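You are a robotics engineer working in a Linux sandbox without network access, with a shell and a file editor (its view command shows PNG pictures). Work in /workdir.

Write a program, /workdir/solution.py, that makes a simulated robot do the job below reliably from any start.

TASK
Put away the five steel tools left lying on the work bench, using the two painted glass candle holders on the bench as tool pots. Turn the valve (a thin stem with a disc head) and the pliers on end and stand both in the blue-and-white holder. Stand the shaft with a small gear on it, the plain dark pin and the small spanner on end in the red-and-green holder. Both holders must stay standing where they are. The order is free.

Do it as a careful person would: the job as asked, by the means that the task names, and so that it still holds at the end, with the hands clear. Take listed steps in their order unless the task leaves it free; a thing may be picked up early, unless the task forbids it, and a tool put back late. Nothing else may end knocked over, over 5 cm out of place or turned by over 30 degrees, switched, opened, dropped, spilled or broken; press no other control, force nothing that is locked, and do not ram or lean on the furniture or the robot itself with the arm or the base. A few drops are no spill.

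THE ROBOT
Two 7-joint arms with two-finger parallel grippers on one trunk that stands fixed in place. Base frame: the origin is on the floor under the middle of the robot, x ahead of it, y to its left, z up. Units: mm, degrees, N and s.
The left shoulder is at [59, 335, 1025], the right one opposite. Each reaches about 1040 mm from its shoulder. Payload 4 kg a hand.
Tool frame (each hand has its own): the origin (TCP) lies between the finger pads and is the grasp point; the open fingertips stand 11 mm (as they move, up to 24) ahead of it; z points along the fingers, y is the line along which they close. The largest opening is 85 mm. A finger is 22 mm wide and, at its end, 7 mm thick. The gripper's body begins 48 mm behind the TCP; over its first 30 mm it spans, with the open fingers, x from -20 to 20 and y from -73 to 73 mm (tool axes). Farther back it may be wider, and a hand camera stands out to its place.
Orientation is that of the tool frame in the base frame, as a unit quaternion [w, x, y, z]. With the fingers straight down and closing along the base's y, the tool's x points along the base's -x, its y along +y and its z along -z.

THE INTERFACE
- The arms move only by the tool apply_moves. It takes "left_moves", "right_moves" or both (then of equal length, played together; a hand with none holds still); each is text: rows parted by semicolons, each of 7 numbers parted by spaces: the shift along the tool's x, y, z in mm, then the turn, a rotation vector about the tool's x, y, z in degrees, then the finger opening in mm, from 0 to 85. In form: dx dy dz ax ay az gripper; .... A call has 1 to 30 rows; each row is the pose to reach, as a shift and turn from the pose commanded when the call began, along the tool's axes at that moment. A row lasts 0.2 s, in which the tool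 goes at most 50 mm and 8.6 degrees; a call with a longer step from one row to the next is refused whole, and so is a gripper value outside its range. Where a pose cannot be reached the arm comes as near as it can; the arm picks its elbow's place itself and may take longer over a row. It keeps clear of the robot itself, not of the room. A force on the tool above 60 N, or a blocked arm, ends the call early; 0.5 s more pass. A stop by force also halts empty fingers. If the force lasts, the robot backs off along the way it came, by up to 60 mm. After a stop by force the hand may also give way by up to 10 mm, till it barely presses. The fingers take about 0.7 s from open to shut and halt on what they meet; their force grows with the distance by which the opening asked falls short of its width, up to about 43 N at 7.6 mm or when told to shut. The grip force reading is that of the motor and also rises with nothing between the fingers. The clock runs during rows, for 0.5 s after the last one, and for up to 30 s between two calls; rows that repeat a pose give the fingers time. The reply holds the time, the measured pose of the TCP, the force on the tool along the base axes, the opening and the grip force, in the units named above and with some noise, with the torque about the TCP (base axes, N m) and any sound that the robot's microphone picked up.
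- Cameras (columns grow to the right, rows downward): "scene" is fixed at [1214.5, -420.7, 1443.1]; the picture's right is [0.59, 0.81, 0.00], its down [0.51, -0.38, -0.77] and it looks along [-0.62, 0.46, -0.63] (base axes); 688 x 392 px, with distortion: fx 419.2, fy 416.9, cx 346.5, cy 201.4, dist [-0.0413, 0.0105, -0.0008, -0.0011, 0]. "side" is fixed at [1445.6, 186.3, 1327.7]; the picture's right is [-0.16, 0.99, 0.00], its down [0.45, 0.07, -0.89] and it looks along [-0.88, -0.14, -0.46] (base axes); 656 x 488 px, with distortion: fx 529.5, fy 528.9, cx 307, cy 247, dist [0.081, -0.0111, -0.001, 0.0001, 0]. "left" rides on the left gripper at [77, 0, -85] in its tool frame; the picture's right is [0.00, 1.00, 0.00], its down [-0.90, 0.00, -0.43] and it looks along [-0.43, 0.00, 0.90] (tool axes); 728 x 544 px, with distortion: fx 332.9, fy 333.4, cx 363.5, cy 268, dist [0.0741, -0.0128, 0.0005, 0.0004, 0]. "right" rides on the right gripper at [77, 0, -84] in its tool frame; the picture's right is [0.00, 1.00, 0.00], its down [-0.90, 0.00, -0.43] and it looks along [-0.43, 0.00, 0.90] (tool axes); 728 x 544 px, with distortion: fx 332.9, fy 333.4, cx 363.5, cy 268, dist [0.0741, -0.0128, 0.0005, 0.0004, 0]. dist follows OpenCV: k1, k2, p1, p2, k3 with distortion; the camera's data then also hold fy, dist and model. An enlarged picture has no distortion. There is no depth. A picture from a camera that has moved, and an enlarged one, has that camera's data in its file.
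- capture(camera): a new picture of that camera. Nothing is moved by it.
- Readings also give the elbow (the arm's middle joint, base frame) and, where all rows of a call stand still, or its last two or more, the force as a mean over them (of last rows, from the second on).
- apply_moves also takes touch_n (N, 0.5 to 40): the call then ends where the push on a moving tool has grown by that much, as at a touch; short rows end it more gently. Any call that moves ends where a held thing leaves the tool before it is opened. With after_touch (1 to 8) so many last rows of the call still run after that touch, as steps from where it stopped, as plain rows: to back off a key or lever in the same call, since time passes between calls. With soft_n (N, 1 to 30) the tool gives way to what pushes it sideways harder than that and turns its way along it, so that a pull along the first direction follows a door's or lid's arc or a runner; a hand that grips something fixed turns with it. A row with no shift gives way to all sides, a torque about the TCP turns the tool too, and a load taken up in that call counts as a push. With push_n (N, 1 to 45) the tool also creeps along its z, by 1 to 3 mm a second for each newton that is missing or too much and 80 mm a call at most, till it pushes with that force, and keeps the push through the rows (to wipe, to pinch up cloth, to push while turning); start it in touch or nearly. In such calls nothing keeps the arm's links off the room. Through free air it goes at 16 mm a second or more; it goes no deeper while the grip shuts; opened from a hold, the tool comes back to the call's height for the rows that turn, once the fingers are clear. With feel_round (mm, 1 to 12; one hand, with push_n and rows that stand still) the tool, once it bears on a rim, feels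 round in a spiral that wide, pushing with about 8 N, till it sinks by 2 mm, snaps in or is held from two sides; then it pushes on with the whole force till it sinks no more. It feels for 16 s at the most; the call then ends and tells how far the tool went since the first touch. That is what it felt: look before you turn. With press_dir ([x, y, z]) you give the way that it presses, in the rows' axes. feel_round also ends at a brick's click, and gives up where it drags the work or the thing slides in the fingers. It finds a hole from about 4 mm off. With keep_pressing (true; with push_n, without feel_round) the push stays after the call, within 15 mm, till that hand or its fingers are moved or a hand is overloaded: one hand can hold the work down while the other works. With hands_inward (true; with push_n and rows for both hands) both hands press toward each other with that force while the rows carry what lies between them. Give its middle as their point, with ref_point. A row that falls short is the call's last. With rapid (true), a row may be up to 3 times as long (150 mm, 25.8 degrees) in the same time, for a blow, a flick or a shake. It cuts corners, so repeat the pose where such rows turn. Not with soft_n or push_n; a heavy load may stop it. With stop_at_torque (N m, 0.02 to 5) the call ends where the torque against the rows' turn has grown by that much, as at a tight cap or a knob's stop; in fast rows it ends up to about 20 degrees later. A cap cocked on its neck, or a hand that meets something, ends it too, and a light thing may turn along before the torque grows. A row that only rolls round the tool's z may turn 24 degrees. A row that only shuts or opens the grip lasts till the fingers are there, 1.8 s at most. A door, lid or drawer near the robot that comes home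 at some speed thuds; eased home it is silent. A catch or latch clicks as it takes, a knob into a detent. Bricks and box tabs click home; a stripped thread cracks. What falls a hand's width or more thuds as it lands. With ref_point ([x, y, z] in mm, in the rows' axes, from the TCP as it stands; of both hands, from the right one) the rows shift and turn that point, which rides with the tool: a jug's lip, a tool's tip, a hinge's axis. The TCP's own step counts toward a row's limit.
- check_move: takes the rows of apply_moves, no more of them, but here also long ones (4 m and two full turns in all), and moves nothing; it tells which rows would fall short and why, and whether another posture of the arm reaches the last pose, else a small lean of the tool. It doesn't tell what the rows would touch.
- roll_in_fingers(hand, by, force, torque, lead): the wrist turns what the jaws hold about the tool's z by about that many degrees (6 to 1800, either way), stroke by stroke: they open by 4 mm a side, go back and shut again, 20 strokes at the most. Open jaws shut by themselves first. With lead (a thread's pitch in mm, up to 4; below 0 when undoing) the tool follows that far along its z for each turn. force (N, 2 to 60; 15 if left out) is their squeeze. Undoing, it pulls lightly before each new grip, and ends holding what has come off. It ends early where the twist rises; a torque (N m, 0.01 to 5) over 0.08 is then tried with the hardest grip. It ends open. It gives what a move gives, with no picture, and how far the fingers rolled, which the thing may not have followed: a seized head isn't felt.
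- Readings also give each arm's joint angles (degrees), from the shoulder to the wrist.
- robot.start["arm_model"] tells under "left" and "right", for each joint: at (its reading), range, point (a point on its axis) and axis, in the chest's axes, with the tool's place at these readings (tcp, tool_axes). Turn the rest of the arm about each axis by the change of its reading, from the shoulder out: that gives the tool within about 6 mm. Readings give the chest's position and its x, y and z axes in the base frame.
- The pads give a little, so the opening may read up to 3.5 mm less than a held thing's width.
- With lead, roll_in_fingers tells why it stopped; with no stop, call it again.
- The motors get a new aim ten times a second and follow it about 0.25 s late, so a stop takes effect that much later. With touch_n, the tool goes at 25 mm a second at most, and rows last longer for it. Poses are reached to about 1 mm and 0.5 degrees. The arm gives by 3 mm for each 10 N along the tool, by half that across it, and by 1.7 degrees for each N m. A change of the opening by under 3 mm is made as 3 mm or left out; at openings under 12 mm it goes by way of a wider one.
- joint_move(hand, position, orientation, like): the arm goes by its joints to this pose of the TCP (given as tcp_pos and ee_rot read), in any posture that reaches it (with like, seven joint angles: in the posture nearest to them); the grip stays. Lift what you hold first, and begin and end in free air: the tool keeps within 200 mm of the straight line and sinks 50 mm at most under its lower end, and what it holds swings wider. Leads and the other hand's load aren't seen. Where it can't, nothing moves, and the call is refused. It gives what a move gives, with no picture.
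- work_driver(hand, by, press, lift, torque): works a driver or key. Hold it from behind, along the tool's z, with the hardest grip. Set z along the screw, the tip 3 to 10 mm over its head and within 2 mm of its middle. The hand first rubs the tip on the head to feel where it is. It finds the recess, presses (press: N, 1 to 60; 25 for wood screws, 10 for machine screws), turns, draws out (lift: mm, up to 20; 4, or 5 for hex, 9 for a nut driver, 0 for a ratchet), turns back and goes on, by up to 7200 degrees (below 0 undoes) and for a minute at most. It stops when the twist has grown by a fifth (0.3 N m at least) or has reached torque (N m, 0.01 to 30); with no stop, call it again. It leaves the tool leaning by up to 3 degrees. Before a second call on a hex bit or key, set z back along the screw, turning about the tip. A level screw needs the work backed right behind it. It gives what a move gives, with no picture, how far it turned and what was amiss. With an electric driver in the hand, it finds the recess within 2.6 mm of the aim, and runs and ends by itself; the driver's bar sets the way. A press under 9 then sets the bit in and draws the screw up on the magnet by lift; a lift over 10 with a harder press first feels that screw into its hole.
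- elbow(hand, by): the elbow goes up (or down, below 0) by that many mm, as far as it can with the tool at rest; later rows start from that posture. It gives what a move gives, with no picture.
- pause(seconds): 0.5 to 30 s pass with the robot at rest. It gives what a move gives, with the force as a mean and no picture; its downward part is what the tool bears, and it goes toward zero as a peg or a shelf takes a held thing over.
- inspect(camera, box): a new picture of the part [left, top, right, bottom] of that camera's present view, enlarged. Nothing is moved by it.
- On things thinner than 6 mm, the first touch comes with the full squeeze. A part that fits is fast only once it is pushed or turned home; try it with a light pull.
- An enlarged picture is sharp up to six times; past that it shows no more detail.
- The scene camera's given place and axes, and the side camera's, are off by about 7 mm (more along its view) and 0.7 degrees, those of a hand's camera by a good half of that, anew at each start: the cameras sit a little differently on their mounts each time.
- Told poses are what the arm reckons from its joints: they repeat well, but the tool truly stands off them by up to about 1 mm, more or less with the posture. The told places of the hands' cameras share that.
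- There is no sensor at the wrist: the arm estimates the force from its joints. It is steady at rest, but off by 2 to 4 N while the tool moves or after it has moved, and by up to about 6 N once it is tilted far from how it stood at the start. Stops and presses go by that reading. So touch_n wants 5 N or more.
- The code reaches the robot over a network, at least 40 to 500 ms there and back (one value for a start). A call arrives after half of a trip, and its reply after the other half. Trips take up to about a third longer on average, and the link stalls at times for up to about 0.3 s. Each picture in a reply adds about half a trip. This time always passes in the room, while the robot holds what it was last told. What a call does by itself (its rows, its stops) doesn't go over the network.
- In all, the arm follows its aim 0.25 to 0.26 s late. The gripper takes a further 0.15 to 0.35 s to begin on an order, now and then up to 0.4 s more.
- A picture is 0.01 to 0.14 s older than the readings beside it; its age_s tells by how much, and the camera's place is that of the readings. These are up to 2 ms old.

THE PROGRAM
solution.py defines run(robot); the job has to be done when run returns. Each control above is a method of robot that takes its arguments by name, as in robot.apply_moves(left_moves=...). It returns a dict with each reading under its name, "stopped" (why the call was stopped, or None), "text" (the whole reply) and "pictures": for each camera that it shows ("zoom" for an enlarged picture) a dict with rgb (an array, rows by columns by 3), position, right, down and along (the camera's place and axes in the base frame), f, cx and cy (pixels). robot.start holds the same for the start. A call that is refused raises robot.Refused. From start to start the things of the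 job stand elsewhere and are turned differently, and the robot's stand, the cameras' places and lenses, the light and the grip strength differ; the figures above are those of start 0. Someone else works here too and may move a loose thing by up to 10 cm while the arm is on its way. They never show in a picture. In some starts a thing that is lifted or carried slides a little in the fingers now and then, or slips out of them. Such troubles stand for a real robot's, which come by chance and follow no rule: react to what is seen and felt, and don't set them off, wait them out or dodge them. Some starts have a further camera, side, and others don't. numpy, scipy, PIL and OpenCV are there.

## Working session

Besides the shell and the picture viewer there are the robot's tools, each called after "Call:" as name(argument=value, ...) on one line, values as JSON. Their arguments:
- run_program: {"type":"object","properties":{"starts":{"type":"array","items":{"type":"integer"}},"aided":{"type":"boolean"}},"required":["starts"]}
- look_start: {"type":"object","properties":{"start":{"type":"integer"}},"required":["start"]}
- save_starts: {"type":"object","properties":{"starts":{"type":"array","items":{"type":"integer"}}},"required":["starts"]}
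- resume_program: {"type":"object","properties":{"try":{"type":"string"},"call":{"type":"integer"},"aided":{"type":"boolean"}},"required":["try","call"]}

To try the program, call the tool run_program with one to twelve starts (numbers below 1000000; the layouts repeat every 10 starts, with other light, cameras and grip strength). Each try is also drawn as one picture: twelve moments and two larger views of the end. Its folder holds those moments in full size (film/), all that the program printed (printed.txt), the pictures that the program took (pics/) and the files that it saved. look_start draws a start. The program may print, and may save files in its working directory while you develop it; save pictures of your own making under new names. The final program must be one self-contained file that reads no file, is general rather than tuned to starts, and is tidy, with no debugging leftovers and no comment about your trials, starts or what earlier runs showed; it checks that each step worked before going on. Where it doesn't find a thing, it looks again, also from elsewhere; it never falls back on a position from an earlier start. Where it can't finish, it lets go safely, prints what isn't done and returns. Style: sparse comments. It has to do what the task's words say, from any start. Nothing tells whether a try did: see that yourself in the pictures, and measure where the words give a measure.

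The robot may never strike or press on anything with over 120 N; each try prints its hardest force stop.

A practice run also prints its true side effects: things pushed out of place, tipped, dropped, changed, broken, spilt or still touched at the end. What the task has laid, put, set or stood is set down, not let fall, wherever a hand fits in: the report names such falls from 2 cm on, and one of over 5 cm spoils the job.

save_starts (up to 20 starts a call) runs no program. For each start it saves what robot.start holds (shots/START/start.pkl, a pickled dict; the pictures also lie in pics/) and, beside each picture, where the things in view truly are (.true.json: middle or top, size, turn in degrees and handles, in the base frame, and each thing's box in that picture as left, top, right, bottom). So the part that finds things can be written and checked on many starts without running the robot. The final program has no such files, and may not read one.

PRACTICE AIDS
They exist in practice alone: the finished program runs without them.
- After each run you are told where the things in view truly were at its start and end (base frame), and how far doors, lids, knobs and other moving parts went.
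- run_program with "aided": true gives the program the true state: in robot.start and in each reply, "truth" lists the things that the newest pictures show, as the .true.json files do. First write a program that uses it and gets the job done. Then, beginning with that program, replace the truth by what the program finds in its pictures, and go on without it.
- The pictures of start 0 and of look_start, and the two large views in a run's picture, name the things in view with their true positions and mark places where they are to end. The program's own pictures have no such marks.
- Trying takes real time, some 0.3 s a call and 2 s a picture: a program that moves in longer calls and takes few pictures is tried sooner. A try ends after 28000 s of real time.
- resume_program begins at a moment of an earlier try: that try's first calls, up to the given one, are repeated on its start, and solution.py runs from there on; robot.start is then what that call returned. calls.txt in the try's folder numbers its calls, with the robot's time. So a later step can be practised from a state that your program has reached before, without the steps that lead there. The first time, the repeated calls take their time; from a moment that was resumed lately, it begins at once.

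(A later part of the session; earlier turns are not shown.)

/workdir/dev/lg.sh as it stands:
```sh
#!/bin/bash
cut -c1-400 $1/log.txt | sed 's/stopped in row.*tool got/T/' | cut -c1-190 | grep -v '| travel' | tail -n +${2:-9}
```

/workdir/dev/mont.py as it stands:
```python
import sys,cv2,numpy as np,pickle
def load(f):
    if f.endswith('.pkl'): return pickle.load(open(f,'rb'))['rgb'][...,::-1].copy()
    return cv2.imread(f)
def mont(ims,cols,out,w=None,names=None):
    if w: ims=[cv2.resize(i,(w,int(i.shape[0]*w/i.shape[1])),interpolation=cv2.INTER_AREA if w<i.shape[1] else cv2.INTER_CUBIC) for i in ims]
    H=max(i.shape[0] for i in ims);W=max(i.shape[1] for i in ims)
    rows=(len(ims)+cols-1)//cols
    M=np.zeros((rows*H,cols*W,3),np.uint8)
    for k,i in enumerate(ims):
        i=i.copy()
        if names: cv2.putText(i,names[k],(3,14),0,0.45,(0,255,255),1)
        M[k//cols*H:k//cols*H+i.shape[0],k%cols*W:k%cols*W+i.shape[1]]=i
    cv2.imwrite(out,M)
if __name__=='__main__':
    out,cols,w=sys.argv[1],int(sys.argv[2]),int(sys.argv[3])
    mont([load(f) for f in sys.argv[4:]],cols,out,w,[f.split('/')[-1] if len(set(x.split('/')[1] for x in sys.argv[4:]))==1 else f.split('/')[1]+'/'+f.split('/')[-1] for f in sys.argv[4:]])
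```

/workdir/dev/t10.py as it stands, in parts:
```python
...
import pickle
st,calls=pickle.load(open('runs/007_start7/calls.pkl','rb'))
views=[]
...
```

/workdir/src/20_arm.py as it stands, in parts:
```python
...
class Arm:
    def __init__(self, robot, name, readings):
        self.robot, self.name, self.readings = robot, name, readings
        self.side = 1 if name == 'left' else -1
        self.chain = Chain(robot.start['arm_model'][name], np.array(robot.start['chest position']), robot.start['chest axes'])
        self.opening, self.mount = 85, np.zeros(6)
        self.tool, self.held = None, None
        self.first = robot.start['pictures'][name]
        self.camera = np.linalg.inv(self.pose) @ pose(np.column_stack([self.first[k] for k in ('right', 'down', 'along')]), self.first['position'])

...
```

View /workdir/runs/008_start0/film.png

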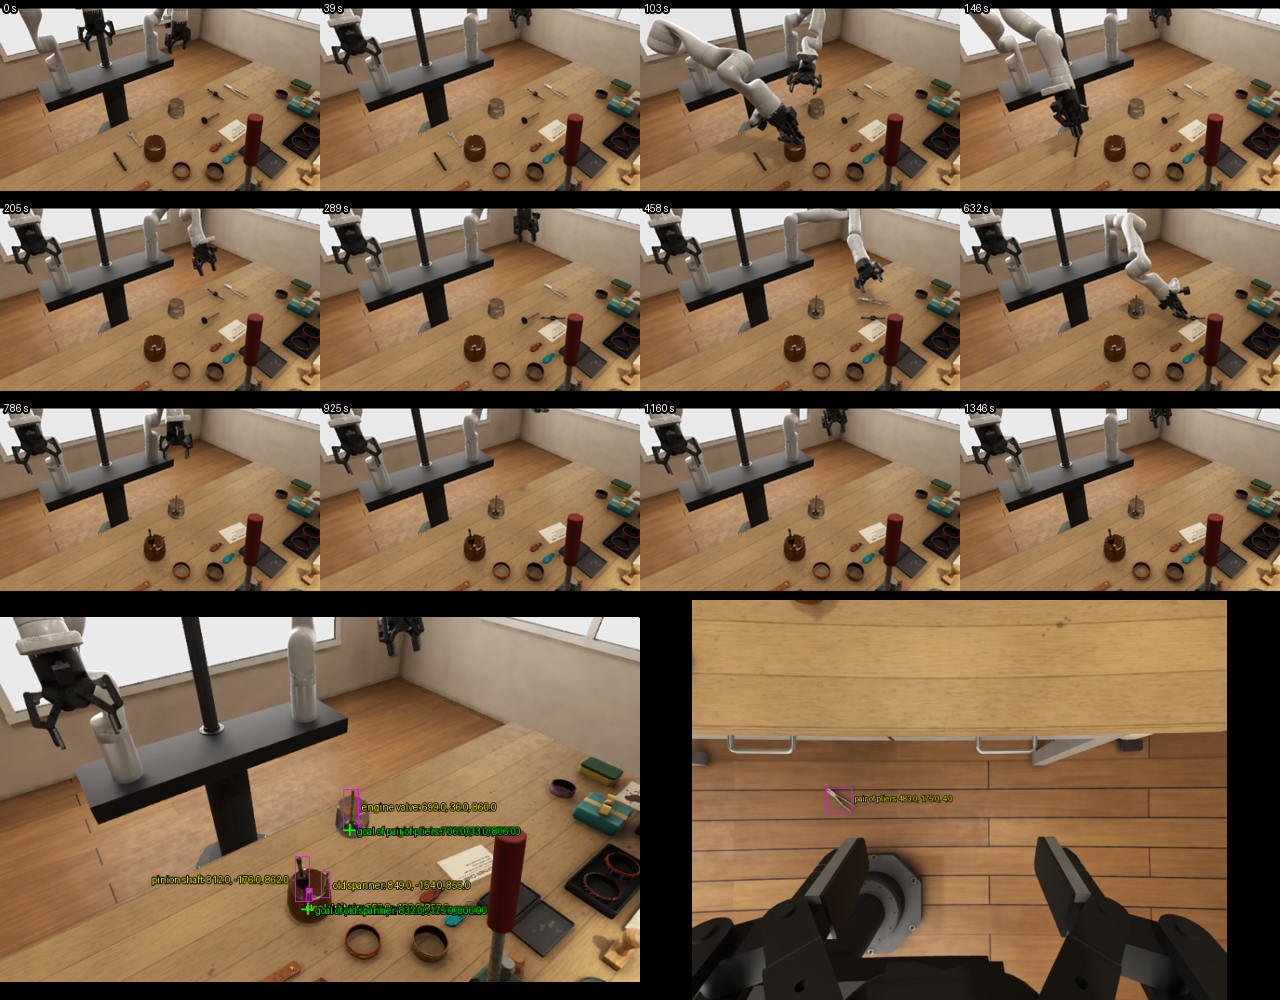

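```bash
cd /workdir && for s in 3 7 4; do echo == $s; dev/lg.sh runs/008_start$s | grep -E 'PLAN|TROUBLE|SLIP|SOUND|STOP|stood|in hand|floor|down|RELAY|laid|END|REFUSED|place|grip' | cut -c1-165; done | head -190
```

```text
== 3
18 41| PLAN spanner right (1, -33, 23.6, 45, 1, 0, 0) 0.7 0.6
26 78| TROUBLE the spanner is not where it was
28 83| PLAN spanner right (1, -33, 23.6, 35, 1, 0, 0) 0.0 1.6
37 102| grip 24.1 23.6 37.7 [ 0.7 -0.5 -0.1] [0.3 0.3 0.2]
46 119| in hand 0.44 err[-1.4  1.   0.6] tilt 8/82 err[-2.5 -0.1 -4.9] tilt 8/83
46 119| place 0.5 lean 8.0 dir 45.0 [14.1 14.1  6.3]
49 122| in hand 0.42 err[-2.3  1.1 -5.1] tilt 9/82 err[-4.5 -1.2 -3.2] tilt 9/87
49 122| place 3.6 lean 8.0 dir 45.0 [14.1 14.1  6.3]
52 125| in hand 0.53 err[-4.3 -2.1 -3.7] tilt 14/82 err[-3.5 -1.3 -6.6] tilt 14/79
52 125| place 0.6 lean 8.0 dir 45.0 [14.1 14.1  6.3]
55 127| in hand 0.42 err[-3.2 -0.9 -5.4] tilt 11/82 err[-2.7 -0.4 -2.1] tilt 11/82
58 137| floor 0.3 [2.  0.4 1. ] 24.1
60 137| down err[-3.8 -2.4 -5.7] tilt 11/82
66 145| stood [('spanner', 'err[15.2 17.6 11.3] tilt 42/82')] err[-2.7 -0.7]
66 145| PLAN pin right (1, -37, 9, 35, 1, 0, 0) 0.0 1.4
80 177| grip 9.6 9 37.4 [ 0.  -0.1  0.8] [-0.1  0.2 -0.3]
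82 179| REFUSED joint_move it found no way there; nothing moved
83 179| REFUSED joint_move it found no way there; nothing moved
93 204| in hand 0.74 err[0.5 0.7 2.3] tilt 8/82 err[-1.   1.8  4.6] tilt 8/81
93 204| place 2.1 lean 8.0 dir -25.0 [16.3 -7.6  6.7]
96 207| in hand 0.85 err[-0.9  1.2  3.6] tilt 8/81 err[-0.9  1.2  5.3] tilt 8/82
99 216| floor 4.7 [ 1.  -0.4 -0.5] 9.6
101 216| down err[-1.6  1.4 -0.8] tilt 8/82
107 224| stood [('spanner', 'err[16.7 18.3 11.3] tilt 42/82'), ('pin', 'err[-2.6  0.4 -0.8] tilt 9/82')] err[-0.3 -0. ]
107 224| PLAN gear shaft left (1, -40, 9, 35, 1, 0, 0) 0.0 1.5
120 261| grip 9.3 9 38.3 [ 0.7 -0.4  1.8] [-0.  -0.3  0.9]
130 284| in hand 0.78 err[-4.  -1.5 -0.3] tilt 12/82 err[-1.2 -1.2 -2.4] tilt 12/78
130 284| place 1.1 lean 8.0 dir -175.0 [-12.   -1.    6.6]
133 287| in hand 0.77 err[-1.6 -1.2 -2.1] tilt 9/82 err[-1.7 -1.2 -2.2] tilt 9/81
136 297| floor -1.4 [-1.1 -0.4  1.7] 9.3
138 297| down err[ 1.2 -0.5  0. ] tilt 6/82
144 306| stood [('spanner', 'err[14.  17.5 10.3] tilt 43/82'), ('pin', 'err[-5.3 -3.3 -0.8] tilt 9/82'), ('gear shaft', 'err[ 2.2 -0.5  0. ] tilt 7/82')] err[-1.9 -1
144 306| PLAN valve left (-1, 32, 6, 35, 1, 0, 0) 0.6 1.2
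158 346| grip 6.1 6 35.6 [ 0.7 -0.3  1.3] [ 0.  -0.   1.9]
167 366| in hand 0.9 err[-28.8   6.3  11.1] tilt 149/90 err[-1.6 -0.9 -1.3] tilt 149/59
167 366| place 2.3 lean 0.0 dir 0.0 [-7.7  2.1  6. ]
173 378| in hand 0.91 err[-1.8 -0.8 -1. ] tilt 179/90 err[-1.1 -1.  -1.5] tilt 179/90
176 387| floor -0.4 [ 0.9 -1.3  2. ] 6.1
178 387| down err[-2.1 -0.7 -0.5] tilt 180/90
184 395| stood [('valve', 'err[-3.1 -1.7 -0.5] tilt 180/90')] err[-1.5 -1.5]
184 395| PLAN pliers left (-1, 12, 31, 7, 1, 0, 0) 0.7 4.2
200 446| grip 31.3 31 37.7 [-0.4  0.3 -0.5] [ 0.4 -0.   1. ]
210 470| in hand 0.37 err[-3.  -3.1  0.1] tilt 171/81 err[ 6.8 -7.7 -6.2] tilt 171/28
210 470| place 10.3 lean 4.0 dir 5.0 [16.9  1.5  6.5]
217 490| in hand 0.74 err[ -4.6  -2.8 -10.8] tilt 107/85 err[-4.3 -2.2 -1.2] tilt 107/18
217 490| place 7.4 lean 9.0 dir -25.0 [15.4 -7.2  6.6]
224 507| in hand 0.38 err[-3.1 -3.8 -4.6] tilt 175/81 err[-3.2 -3.8 -0.8] tilt 175/86
224 507| place 3.7 lean 9.0 dir -25.0 [15.4 -7.2  6.6]
227 509| in hand 0.42 err[-3.4 -3.3 -1.1] tilt 170/81 err[-2.8 -3.6  5.2] tilt 170/81
227 509| place 6.0 lean 9.0 dir -25.0 [15.4 -7.2  6.6]
230 512| in hand 0.38 err[-2.6 -4.1  5.3] tilt 170/81 err[-2.4 -4.2  5.7] tilt 170/81
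233 522| floor 5.3 [-0.9  1.1  3. ] 30.4
235 522| down err[-2.  -4.3  0.2] tilt 169/81
241 530| stood [('valve', 'err[-0.1 -1.6 -0.5] tilt 180/90'), ('pliers', 'err[-2.  -4.3  0.2] tilt 168/81')] err[-1.5 -0.4]
248 552| END real 806 cpu 46
== 7
18 51| PLAN spanner right (1, -33, 23.6, 35, 1, 0, 0) 0.0 1.7
28 90| grip 24.1 23.6 30.8 [ 0.5  2.2 -0.7] [ 0.1 -0.1  0.3]
30 92| REFUSED joint_move it found no way there; nothing moved
39 115| in hand 0.76 err[-0.1  0.3  1.9] tilt 8/82 err[-0.3  0.5  1. ] tilt 8/82
39 115| place 0.7 lean 8.0 dir -35.0 [ 16.4 -11.5   6.3]
42 117| in hand 0.75 err[0.1 0.1 0.1] tilt 8/82 err[ 0.5 -0.1 -0.2] tilt 8/82
45 125| floor 0.3 [-0.3  0.3  4.2] 24.1
47 125| down err[-0.   0.5 -0. ] tilt 8/82
53 132| stood [('spanner', 'err[ 1.   0.5 -0. ] tilt 8/82')] err[-0.8  0.2]
53 132| PLAN pin right (1, -37, 9, 35, 1, 0, 0) 0.0 0.8
69 170| grip 8.7 9 31.0 [1.3 1.4 0.7] [ 0.   0.5 -0.1]
78 187| in hand 0.53 err[1.3 1.4 0.7] tilt 11/82 err[-0.1  0.  -2.2] tilt 11/80
78 187| place 0.5 lean 8.0 dir 45.0 [12.7 12.7  6.7]
81 190| in hand 0.44 err[ 0.7 -0.3 -2.6] tilt 9/82 err[ 0.8 -0.2 -0.2] tilt 9/81
84 199| floor -2.7 [ 0.3  2.2 -0.2] 8.7
86 199| down err[ 0.3  0.1 -0.2] tilt 9/82
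92 205| stood [('spanner', 'err[ 1.5 -0.1 -0. ] tilt 8/82'), ('pin', 'err[ 0.3  0.1 -0.2] tilt 9/82')] err[-0.2 -0.4]
92 205| PLAN gear shaft right (1, -40, 9, 35, 1, 0, 0) 0.0 1.7
104 233| TROUBLE the gear shaft is not where it was
106 238| PLAN gear shaft right (1, -40, 9, 45, 1, 0, 0) 0.7 1.6
115 256| grip 8.4 9 31.1 [-0.7  1.7  1.3] [ 0.8 -0.2  0.4]
125 277| in hand 0.56 err[-1.  -0.7  1.5] tilt 8/81 err[-0.4 -0.7  0.4] tilt 8/82
125 277| place 1.0 lean 8.0 dir -175.0 [-12.   -1.    6.6]
128 280| in hand 0.82 err[ 0.3 -0.1  0.8] tilt 8/82 err[ 0.1 -0.1 -0. ] tilt 8/82
131 288| floor 0.3 [0.8 1.7 1.3] 8.4
133 288| down err[0.1 0.9 0.6] tilt 9/82
139 295| stood [('spanner', 'err[ 26.3 -12.1  11. ] tilt 42/82'), ('pin', 'err[11.1 12.1  8.8] tilt 39/82'), ('gear shaft', 'err[ 1.1 -0.1  0.6] tilt 9/82')] err[0.5
139 295| PLAN valve left (-1, 32, 6, 35, 1, 0, 0) 0.0 0.7
151 322| grip 6.1 6 29.8 [-0.7  0.8  0.5] [-0.1  0.2 -0.4]
160 340| in hand 0.81 err[-0.6 -0.4  1.2] tilt 179/90 err[-0.3 -0.5 -0.8] tilt 179/90
160 340| place 0.3 lean 0.0 dir 0.0 [-7.7  2.1  6. ]
163 343| in hand 0.83 err[ 0.5  0.  -0.3] tilt 179/90 err[ 0.6 -0.  -1.3] tilt 179/90
166 350| floor -0.8 [-1.2 -0.4  1.7] 6.1
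168 350| down err[ 0.3 -0.2  0.2] tilt 179/90
174 358| stood [('valve', 'err[-0.7  0.8  0.2] tilt 180/90')] err[0.2 0.3]
174 358| PLAN pliers left (-1, 12, 31, 7, 1, 0, 0) 0.0 3.9
191 406| grip 31.3 31 30.7 [0.9 0.  0. ] [-0.2  0.4  0.4]
200 424| in hand 0.32 err[-10.7  -1.5  -0.9] tilt 165/81 err[ 1.2 -4.7 -3.8] tilt 165/37
200 424| place 10.5 lean 8.0 dir 145.0 [-13.9   9.8   6.6]
206 436| in hand 0.43 err[-3.  -1.9 -4.8] tilt 151/81 err[-1.1 -3.2  2.9] tilt 151/62
206 436| place 4.9 lean 9.0 dir -15.0 [16.4 -4.4  6.6]
211 444| in hand 0.47 err[-1.1 -3.7  3.8] tilt 170/81 err[ 1.6 -4.5 27.2] tilt 170/78
211 444| TROUBLE the pliers did not go into its holder
220 471| laid [675.  -40.  804.2] 180 1.41
225 476| PLAN pliers right (-1, 12, 31, 7, 1, 0, 0) 0.0 3.8
238 518| grip 30.7 31 30.8 [-1.9  0.6 -0.1] [0.3 0.2 0.9]
246 534| in hand 0.18 err[-12.1  -0.6  -2.2] tilt 159/81 err[-14.8   0.1  -5.1] tilt 159/86
246 534| place 3.4 lean 9.0 dir -15.0 [16.4 -4.4  6.6]
249 538| in hand 0.16 err[-13.   -0.1  -2.8] tilt 159/81 err[-8.  -1.5  8.4] tilt 159/67
252 547| floor -2.4 [ 0.3 -0.5 -2.3] 30.7
254 547| down err[-12.   -0.3  -0.2] tilt 159/81
260 554| stood [('valve', 'err[-2.9  0.5  0.2] tilt 180/90'), ('pliers', 'err[-10.   -1.3  10.8] tilt 157/81')] err[-2.1 -0. ]
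265 570| END real 856 cpu 58
== 4
18 40| PLAN spanner right (1, -33, 23.6, 45, 1, 0, 0) 0.7 0.6
28 78| grip 23.6 23.6 34.5 [-0.9 -1.5  0.4] [0.  0.6 0.5]
37 97| in hand 0.56 err[ 0.2 -0.5  1.9] tilt 8/82 err[ 0.  -0.7  0.3] tilt 8/82
37 97| place 0.2 lean 8.0 dir 45.0 [14.1 14.1  6.3]
40 99| in hand 0.58 err[-0.6 -0.1  0.4] tilt 8/83 err[-1.3 -0.9  0.5] tilt 8/81
43 108| floor 0.1 [-0.2  0.2  4.9] 23.6
45 108| down err[-0.9 -0.4 -0.1] tilt 9/82
51 116| stood [('spanner', 'err[-0.9 -0.4 -0.1] tilt 9/82')] err[-1.3 -1.7]
51 116| PLAN pin right (1, -37, 9, 35, 1, 0, 0) 0.0 1.2
65 149| grip 8.7 9 35.2 [-0.1  0.4  1.2] [0.6 0.7 0.7]
67 150| REFUSED joint_move it found no way there; nothing moved
78 175| in hand 0.9 err[ 0.1 -0.5  0.9] tilt 8/82 err[ 0.2 -0.5  1.7] tilt 8/82
78 175| place 0.6 lean 8.0 dir -35.0 [ 14.7 -10.3   6.7]
81 178| in hand 0.97 err[-0.3 -0.   1.6] tilt 8/82 err[-0.7  0.2  1.8] tilt 8/81
84 187| floor 1.3 [-1.5 -1.7  5.7] 8.7
86 187| down err[-0.1 -0.5 -0.3] tilt 9/82
92 194| stood [('spanner', 'err[-0.4  1.2 -0.1] tilt 9/82'), ('pin', 'err[-0.1 -0.5 -0.3] tilt 9/82')] err[-0.9 -0.2]
92 194| PLAN gear shaft left (1, -40, 9, 35, 1, 0, 0) 0.0 1.5
104 223| grip 9.1 9 34.3 [1.1 1.4 2.8] [ 0.4 -0.3  0.8]
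115 246| in hand 0.6 err[-0.8 -1.5  1.2] tilt 8/81 err[-0.4 -1.4  0.7] tilt 8/81
115 246| place 0.9 lean 8.0 dir -175.0 [-12.   -1.    6.6]
118 249| in hand 0.72 err[-0.  -1.6  0.5] tilt 8/81 err[ 0.2 -1.5  0.1] tilt 8/82
121 258| floor 0.1 [-0.8  0.9  5.4] 9.1
123 258| down err[-0.1  0.1  0.5] tilt 8/82
129 266| stood [('spanner', 'err[ 1.1 -0.5 -0.1] tilt 9/82'), ('pin', 'err[ 1.4 -1.2 -0.3] tilt 9/82'), ('gear shaft', 'err[-0.1  0.1  0.5] tilt 9/82')] err[-0.4 -1.
129 266| PLAN valve left (-1, 32, 6, 35, 1, 0, 0) 0.7 0.8
145 306| grip 6.1 6 33.5 [-1.2  0.9 -1.6] [-0.3  0.2 -0.6]
154 325| in hand 0.77 err[-0.1 -0.5  0.8] tilt 180/90 err[-0.8 -0.4  0.3] tilt 180/90
154 325| place 0.3 lean 0.0 dir 0.0 [-7.7  2.1  6. ]
157 328| in hand 0.91 err[ 0.1 -0.8  0.3] tilt 180/90 err[ 0.2 -0.8 -0.2] tilt 180/90
160 337| floor 0.3 [-3.  -0.6  4.4] 6.1
162 337| down err[-0.2 -0.7  0.1] tilt 180/90
168 344| stood [('valve', 'err[-0.2 -0.7  0.1] tilt 180/90')] err[-0.3 -1.5]
168 344| PLAN pliers left (-1, 12, 31, 7, 1, 0, 0) 0.6 3.8
185 397| grip 31.2 31 34.9 [ 1.5  0.7 -0.5] [ 0.3 -0.1  0.1]
195 419| in hand 0.38 err[-9.  -1.4 -0.1] tilt 171/81 err[ 4.1 -7.6 -7.6] tilt 171/27
195 419| place 10.7 lean 9.0 dir -155.0 [-15.4  -7.2   6.6]
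201 433| in hand 0.7 err[-0.8 -5.5 -9.5] tilt 135/81 err[ 0.4 -4.9  1.2] tilt 135/45
201 433| place 5.9 lean 9.0 dir -5.0 [16.9 -1.5  6.6]
207 443| in hand 0.59 err[-2.  -3.9 -0.9] tilt 171/81 err[11.8 -5.1 18.5] tilt 171/26
207 443| place 12.3 lean 8.0 dir 145.0 [-13.9   9.8   6.6]
213 457| in hand 0.86 err[ 14.8 -15.7   2.9] tilt 123/81 err[-3.2 -3.   1.5] tilt 123/34
213 457| place 6.4 lean 9.0 dir -25.0 [15.4 -7.2  6.6]
218 467| in hand 0.44 err[-3.7 -3.3  0.5] tilt 172/81 err[-1.7 -4.2  6.7] tilt 172/83
218 467| place 3.2 lean 9.0 dir -25.0 [15.4 -7.2  6.6]
221 469| in hand 0.37 err[-2.5 -3.9  7.1] tilt 170/81 err[-2.6 -3.8  1.5] tilt 170/81
221 469| place 3.1 lean 9.0 dir -25.0 [15.4 -7.2  6.6]
224 471| in hand 0.42 err[-1.6 -4.   1.6] tilt 170/81 err[-1.3 -4.2  7.9] tilt 170/81
224 471| TROUBLE the pliers did not go into its holder
232 492| STOP joint_move stopped (left hand): the held thing left the tool; the commanded pose is now the measured one
232 492| SOUND heard: thud
232 492| SLIP 0.0 [656.2  60.8 940.6] stopped (left hand): the held thing left the tool; the commanded pose is now the measured one
232 492| TROUBLE the pliers slipped
236 496| PLAN pliers right (-1, 12, 31, 7, 1, 0, 0) 0.1 3.3
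250 538| grip 31.2 31 34.0 [-0.8  0.1  0.4] [-0.3  0.1 -0. ]
259 558| in hand 0.22 err[-7.6  8.3 -0.1] tilt 164/81 err[-3.7  6.5 -3.5] tilt 164/67
259 558| place 3.0 lean 9.0 dir -25.0 [15.4 -7.2  6.6]
262 562| in hand 0.15 err[-8.   8.   0.2] tilt 164/81 err[-3.2  5.8 -8.6] tilt 164/66
265 571| floor -2.9 [-1.2 -3.1  0.7] 31.2
267 571| down err[-6.7  7.9  2.7] tilt 164/81
273 578| stood [('valve', 'err[1.  0.8 0.1] tilt 180/90'), ('pliers', 'err[-3.7  4.9  8.7] tilt 163/81')] err[ 0.9 -0.1]
279 596| END real 917 cpu 58
```

```bash
cd /workdir && python3 dev/mont.py /tmp/m.png 3 560 runs/008_start7/d200.jpg runs/008_start7/d206.jpg runs/008_start7/d211.jpg runs/008_start7/d246.jpg runs/008_start4/d195.jpg runs/008_start4/d259.jpg runs/008_start3/d210.jpg runs/008_start3/d224.jpg runs/008_start3/d046.jpg
```

```text
(no output)
```

View /tmp/m.png

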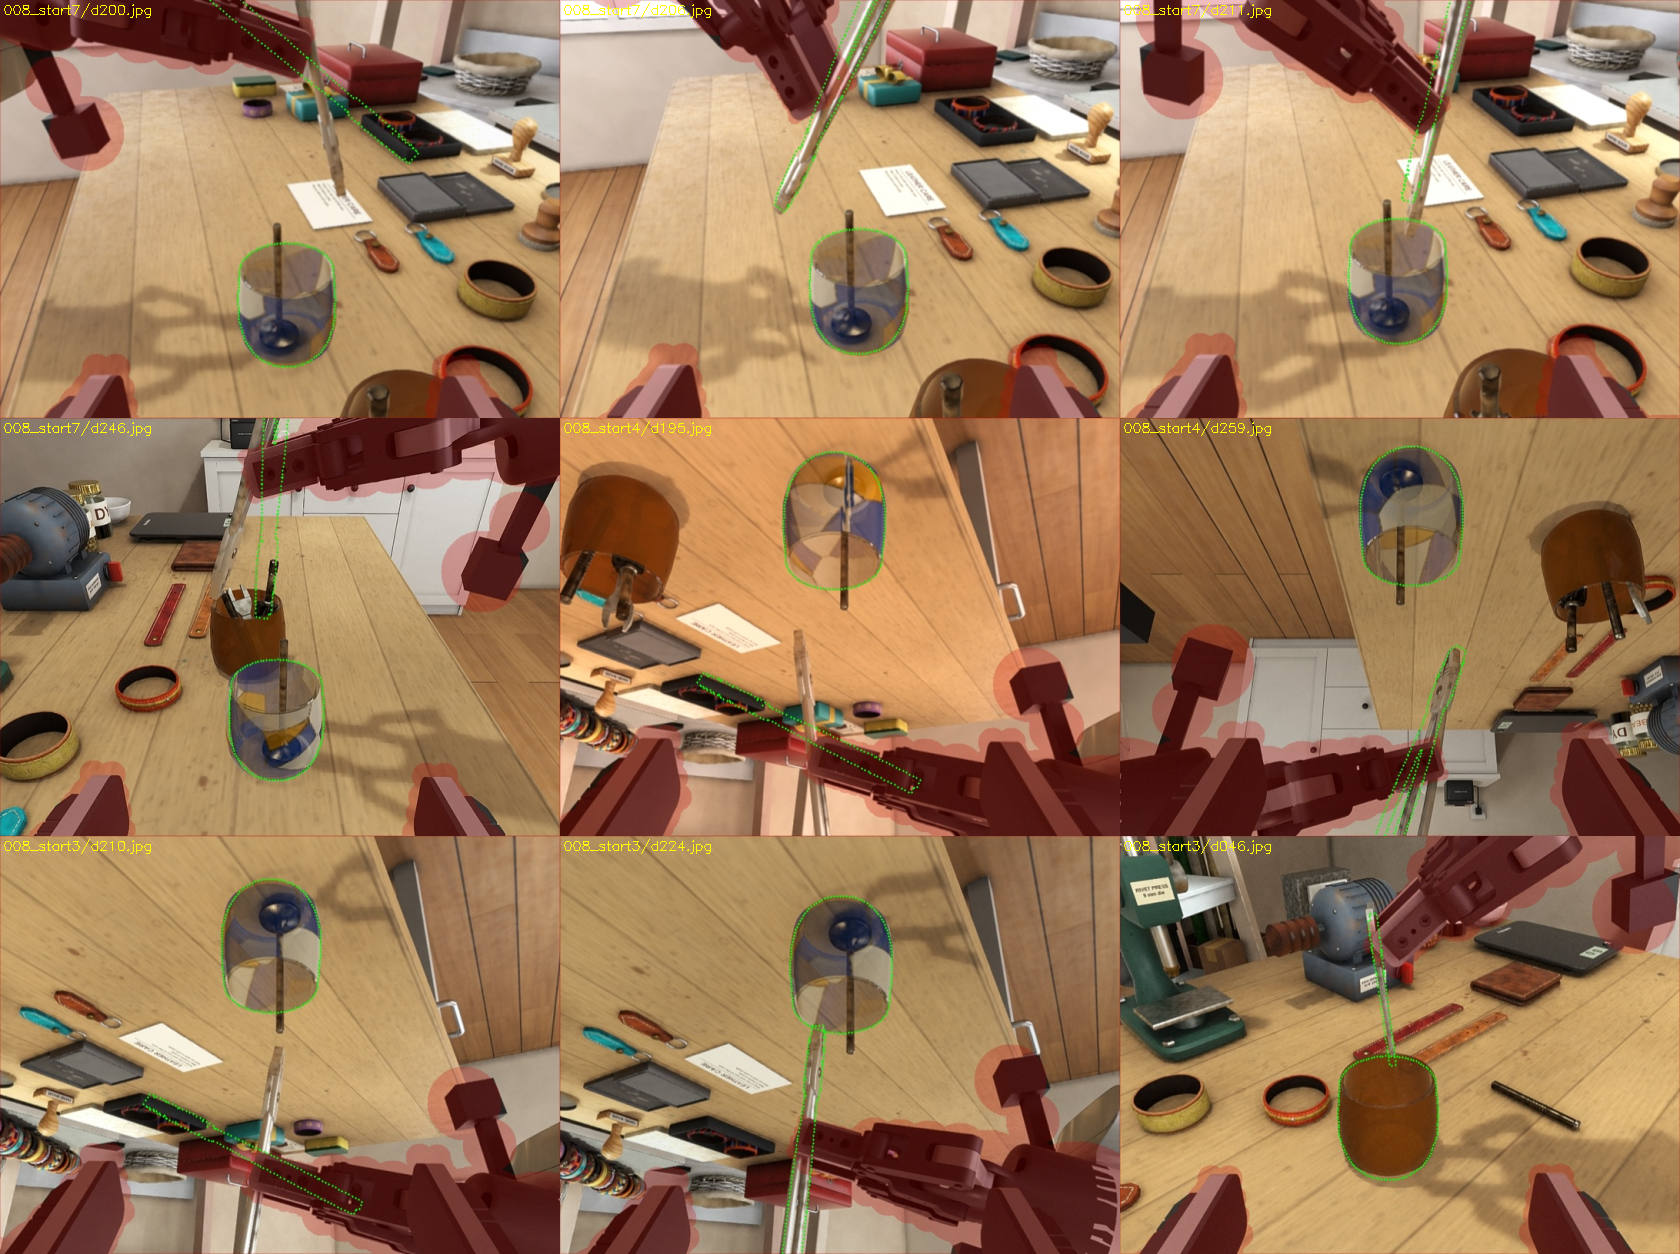

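```bash
cd /workdir && cat > dev/pics.py <<'EOF'
"""pics.py run first last [cols width]: montage of the pictures taken in those calls"""
import sys,pickle,numpy as np,cv2
d=sys.argv[1]; start,calls=pickle.load(open(d+'/calls.pkl','rb'))
idx=[]
for a in sys.argv[2].split(','):
    lo,_,hi=a.partition('-'); idx+=range(int(lo),int(hi or lo)+1)
cols=int(sys.argv[3]) if len(sys.argv)>3 else 3; w=int(sys.argv[4]) if len(sys.argv)>4 else 520
ims=[]
for i in idx:
    n,k,r=calls[i-1]
    if isinstance(r,dict) and n in('capture','inspect'):
        for c,p in r['pictures'].items():
            im=cv2.resize(p['rgb'][...,::-1],(w,w*3//4),interpolation=cv2.INTER_AREA); cv2.putText(im,f"{i} {n} {k['camera']}",(5,18),0,0.6,(0,255,255),2); ims.append(im)
while len(ims)%cols: ims.append(ims[0]*0)
cv2.imwrite('/tmp/m.png',np.vstack([np.hstack(ims[i:i+cols]) for i in range(0,len(ims),cols)]))
EOF
python3 dev/pics.py runs/008_start7 127-139 3 540; python3 - <<'EOF'
import pickle
start,calls=pickle.load(open('/workdir/runs/008_start7/calls.pkl','rb'))
for i in range(124,140):
    n,k,r=calls[i-1]
    print(i,n,r.get('stopped'),r.get('right_tcp_pos'),r.get('right_contact_force'),r.get('right_width'),[(t['name'][:9],t.get('centre',t.get('top')),t.get('tilt')) for t in r.get('truth',[]) if t['name'] in('old spanner','steel drift pin','pinion shaft')] if n in('capture','inspect') else '')
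EOF
```

```text
124 inspect None None None None [('pinion sh', [705.0, -301.0, 973.0], 8), ('steel dri', [768.0, -281.0, 853.0], 9), ('old spann', [771.0, -314.0, 855.0], 8)]
125 capture None None None None [('pinion sh', [705.0, -301.0, 973.0], 8), ('steel dri', [768.0, -281.0, 853.0], 9), ('old spann', [771.0, -314.0, 855.0], 8)]
126 apply_moves None [711.7, -301.1, 993.4] [-1.2, 0.4, -0.6] 8.4 
127 inspect None None None None [('pinion sh', [733.0, -299.0, 945.0], 8), ('steel dri', [768.0, -281.0, 853.0], 9), ('old spann', [771.0, -314.0, 855.0], 8)]
128 capture None None None None [('pinion sh', [733.0, -299.0, 945.0], 8), ('steel dri', [768.0, -281.0, 853.0], 9), ('old spann', [771.0, -314.0, 855.0], 8)]
129 apply_moves None [711.6, -301.3, 926.0] [-0.9, 1.4, -1.0] 8.4 
130 apply_moves None [708.0, -302.5, 915.9] [1.5, 1.2, -0.5] 8.4 
131 apply_moves stopped in row 9 (right hand): the force on the tool changed by as much as was asked; the commanded pose now lies on the row's line, as far along as the tool got [708.2, -302.6, 910.4] [0.8, 1.7, 1.3] 8.4 
132 inspect None None None None [('pinion sh', [730.0, -301.0, 862.0], 9), ('steel dri', [757.0, -292.0, 844.0], 39), ('old spann', [746.0, -301.0, 844.0], 42)]
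133 capture None None None None [('pinion sh', [730.0, -301.0, 862.0], 9), ('steel dri', [757.0, -292.0, 844.0], 39), ('old spann', [746.0, -301.0, 844.0], 42)]
134 apply_moves None [708.2, -302.7, 910.5] [0.2, 1.8, -0.7] 17.7 
135 apply_moves None [675.2, -304.4, 953.7] [1.3, 0.1, -1.0] 17.7 
136 apply_moves None [675.4, -304.6, 1005.0] [-0.4, -1.1, -2.3] 17.7 
137 apply_moves None [675.5, -304.5, 1005.0] [-0.6, -0.9, -2.3] 84.7 
138 inspect None None None None [('pinion sh', [729.0, -300.0, 862.0], 9), ('steel dri', [757.0, -292.0, 844.0], 39), ('old spann', [746.0, -301.0, 844.0], 42)]
139 inspect None None None None [('pinion sh', [729.0, -300.0, 862.0], 9), ('steel dri', [757.0, -292.0, 844.0], 39), ('old spann', [746.0, -301.0, 844.0], 42)]
```

View /tmp/m.png

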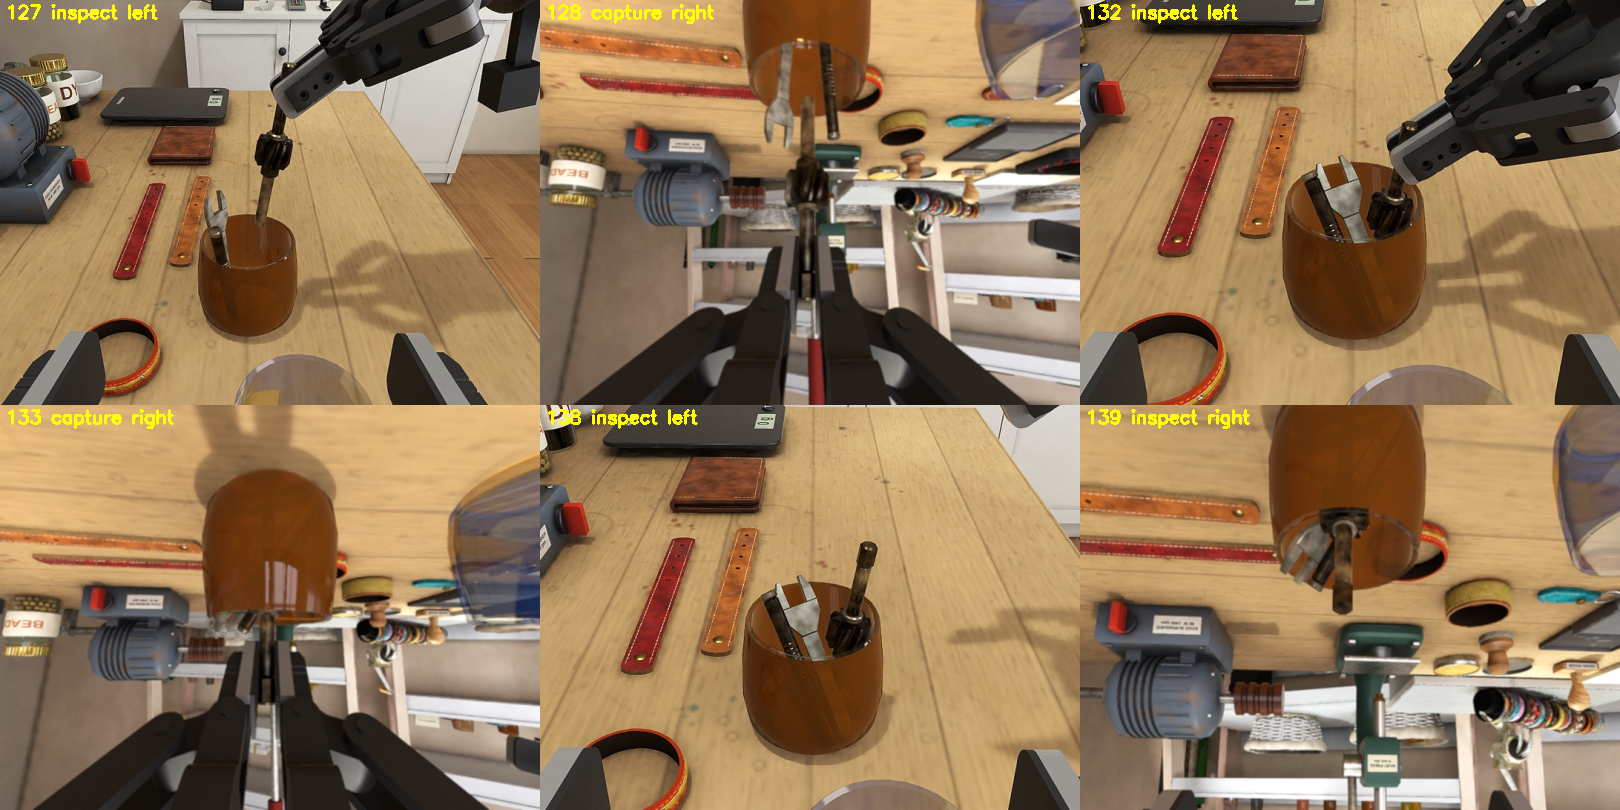

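```bash
cd /workdir && sed -n 126,136p runs/008_start7/calls.txt | cut -c1-400; cp solution.py dev/sol_008.py; cat > solution.py <<'EOF'
import numpy as np
def run(robot):
    def st(tag,r):
        p=robot.inspect(camera='left',box=[200,100,560,370])
        print(tag,r.get('right_tcp_pos'),r.get('right_contact_force'),[(t['name'][:7],[int(v) for v in t.get('centre',t.get('top'))],t.get('tilt')) for t in p['truth'] if t['name'] in('old spanner','steel drift pin','pinion shaft') or (t['name']=='candle holder' and t['top'][1]<-250)])
    from scipy.spatial.transform import Rotation as Rot
    r=robot.pause(seconds=0.5)
    R=Rot.from_quat(np.roll(r['right_ee_rot'],-1)).as_matrix()
    def to(p,n):
        nonlocal r
        d=(np.array(p)-r['right_tcp_pos'])@R
        r=robot.apply_moves(right_moves=';'.join('%.2f %.2f %.2f 0 0 0 0'%tuple(d*(i+1)/n) for i in range(n)))
        st('',r)
    to([711.6,-301.3,945],10); to([711.6,-301.3,926],4); to([708,-302.5,915.9],5)
    for z in (912.5,911.5,910.5,909.5,908.5,907.5): to([708.2,-302.6,z],2)
EOF
```

```text
126 279.8 s inspect
127 280.0 s capture
128 283.6 s apply_moves
129 285.4 s apply_moves
130 288.0 s apply_moves
131 288.1 s inspect
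132 288.3 s capture
133 289.8 s apply_moves
134 291.8 s apply_moves
135 293.0 s apply_moves
136 294.9 s apply_moves
```

Call:
resume_program(try="008_start7", call=128, aided=true)

```text
start 7: the program ran to its end; ended at 297 s after 19 calls; force stops 0; side effects: pinion shaft is still touched; picture: runs/009_start7/film.png
truly, at the start (base frame, mm): engine valve middle [722.0, 54.0, 810.0], turned 32.0 degrees; candle holder top [721.0, -152.0, 806.0], turned -88.0 degrees; pinion shaft middle [614.0, 200.0, 812.0], turned -90.0 degrees; candle holder top [750.0, -298.0, 806.0], turned 32.0 degrees; steel drift pin middle [683.0, -400.0, 805.0], turned -90.0 degrees; old spanner middle [621.0, -300.0, 802.0], turned -90.0 degrees; pair of pliers middle [652.0, 324.0, 804.0], turned -90.0 degrees; pliers handle middle [638.0, 315.0, 805.0], turned to -0.0 degrees (shut 0.0, open 28.0)
truly, at the end (base frame, mm): engine valve middle [722.0, 54.0, 810.0], turned 32.0 degrees; candle holder top [721.0, -152.0, 806.0], turned -88.0 degrees; pinion shaft middle [731.0, -300.0, 862.0], turned 115.0 degrees; candle holder top [749.0, -298.0, 806.0], turned 31.0 degrees; steel drift pin middle [767.0, -282.0, 853.0], turned 136.0 degrees; old spanner middle [770.0, -315.0, 855.0], turned 55.0 degrees; pair of pliers middle [652.0, 324.0, 804.0], turned -90.0 degrees; painted candle holder middle [749.0, -298.0, 837.0], turned 101.0 degrees; painted candle holder middle [721.0, -152.0, 837.0], turned -26.0 degrees; corded bracelet middle [850.0, -240.0, 808.0], turned -90.0 degrees; brown fob rivet middle [850.0, -45.0, 810.0], slid to 0.0 (shut 0.0, open 3.0); leather key fob middle [850.0, -59.0, 803.0], turned -90.0 degrees; brown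 fob key ring middle [850.0, -18.0, 803.0], turned to -0.1 degrees (shut -120.0, open 120.0); leather strap middle [815.0, -450.0, 802.0], turned -92.0 degrees; leather strap middle [870.0, -430.0, 802.0], turned -90.0 degrees; teal fob rivet middle [915.0, -45.0, 810.0], slid to 0.0 (shut 0.0, open 3.0)
truly, parts that move: pliers handle turns from 0 (shut) to 28 (open) degrees: -0 at the start, -0 to -0 on the way, -0 at the end; tag drawer slides from 0 (shut) to 320 (open) mm: 0 at the start, 0 to 0 on the way, 0 at the end; press lever turns from 0 (shut) to 63 (open) degrees: -0 at the start, -0 to -0 on the way, -0 at the end; press ram slides from 0 (shut) to 30 (open) mm: 0 at the start, 0 to 0 on the way, 0 at the end; brown fob key ring turns from -120 (shut) to 120 (open) degrees: -0.1 at the start, -0.1 to -0.1 on the way, -0.1 at the end; brown fob rivet slides from 0 (shut) to 3 (open) mm: 0 at the start, 0 to 0 on the way, 0 at the end; teal fob key ring turns from -120 (shut) to 120 (open) degrees: -0.1 at the start, -0.1 to -0.1 on the way, -0.1 at the end; teal fob rivet slides from 0 (shut) to 3 (open) mm: 0 at the start, 0 to 0 on the way, 0 at the end
 [711.7, -301.9, 945.3] [0.1, 0.5, -2.2] [('pinion ', [733, -300, 897], 9), ('candle ', [750, -298, 806], None), ('steel d', [768, -281, 853], 10), ('old spa', [771, -314, 855], 8)]
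 [710.9, -300.3, 925.2] [0.6, 1.0, -0.4] [('pinion ', [732, -298, 877], 9), ('candle ', [750, -298, 806], None), ('steel d', [768, -281, 853], 10), ('old spa', [771, -314, 855], 8)]
 [709.2, -303.2, 916.7] [0.5, 0.6, -1.4] [('pinion ', [731, -301, 868], 9), ('candle ', [750, -298, 806], None), ('steel d', [768, -281, 853], 10), ('old spa', [771, -314, 855], 8)]
 [707.6, -302.6, 911.3] [-0.9, 0.4, -1.4] [('pinion ', [729, -301, 863], 9), ('candle ', [749, -298, 806], None), ('steel d', [767, -282, 853], 10), ('old spa', [770, -315, 855], 8)]
 [707.7, -302.5, 912.2] [-1.0, 0.4, -1.4] [('pinion ', [729, -301, 864], 9), ('candle ', [749, -298, 806], None), ('steel d', [767, -282, 853], 10), ('old spa', [770, -315, 855], 8)]
 [708.0, -302.5, 910.4] [-0.9, 1.1, -0.7] [('pinion ', [730, -301, 862], 9), ('candle ', [749, -298, 806], None), ('steel d', [767, -282, 853], 10), ('old spa', [770, -315, 855], 8)]
 [708.3, -302.7, 910.3] [-0.7, 0.8, 1.0] [('pinion ', [730, -301, 862], 9), ('candle ', [749, -298, 806], None), ('steel d', [767, -282, 853], 10), ('old spa', [770, -315, 855], 8)]
 [708.0, -302.6, 910.2] [-1.3, 0.3, 3.6] [('pinion ', [730, -301, 862], 9), ('candle ', [749, -298, 806], None), ('steel d', [767, -282, 853], 10), ('old spa', [770, -315, 855], 8)]
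 [708.9, -301.9, 910.2] [-1.7, 0.6, 7.9] [('pinion ', [731, -300, 862], 10), ('candle ', [749, -298, 806], None), ('steel d', [767, -282, 853], 10), ('old spa', [770, -315, 855], 8)]
```

```bash
cd /workdir && cp dev/sol_008.py solution.py && python3 dev/pics.py runs/008_start0 132-145 3 540
```

```text
(no output)
```

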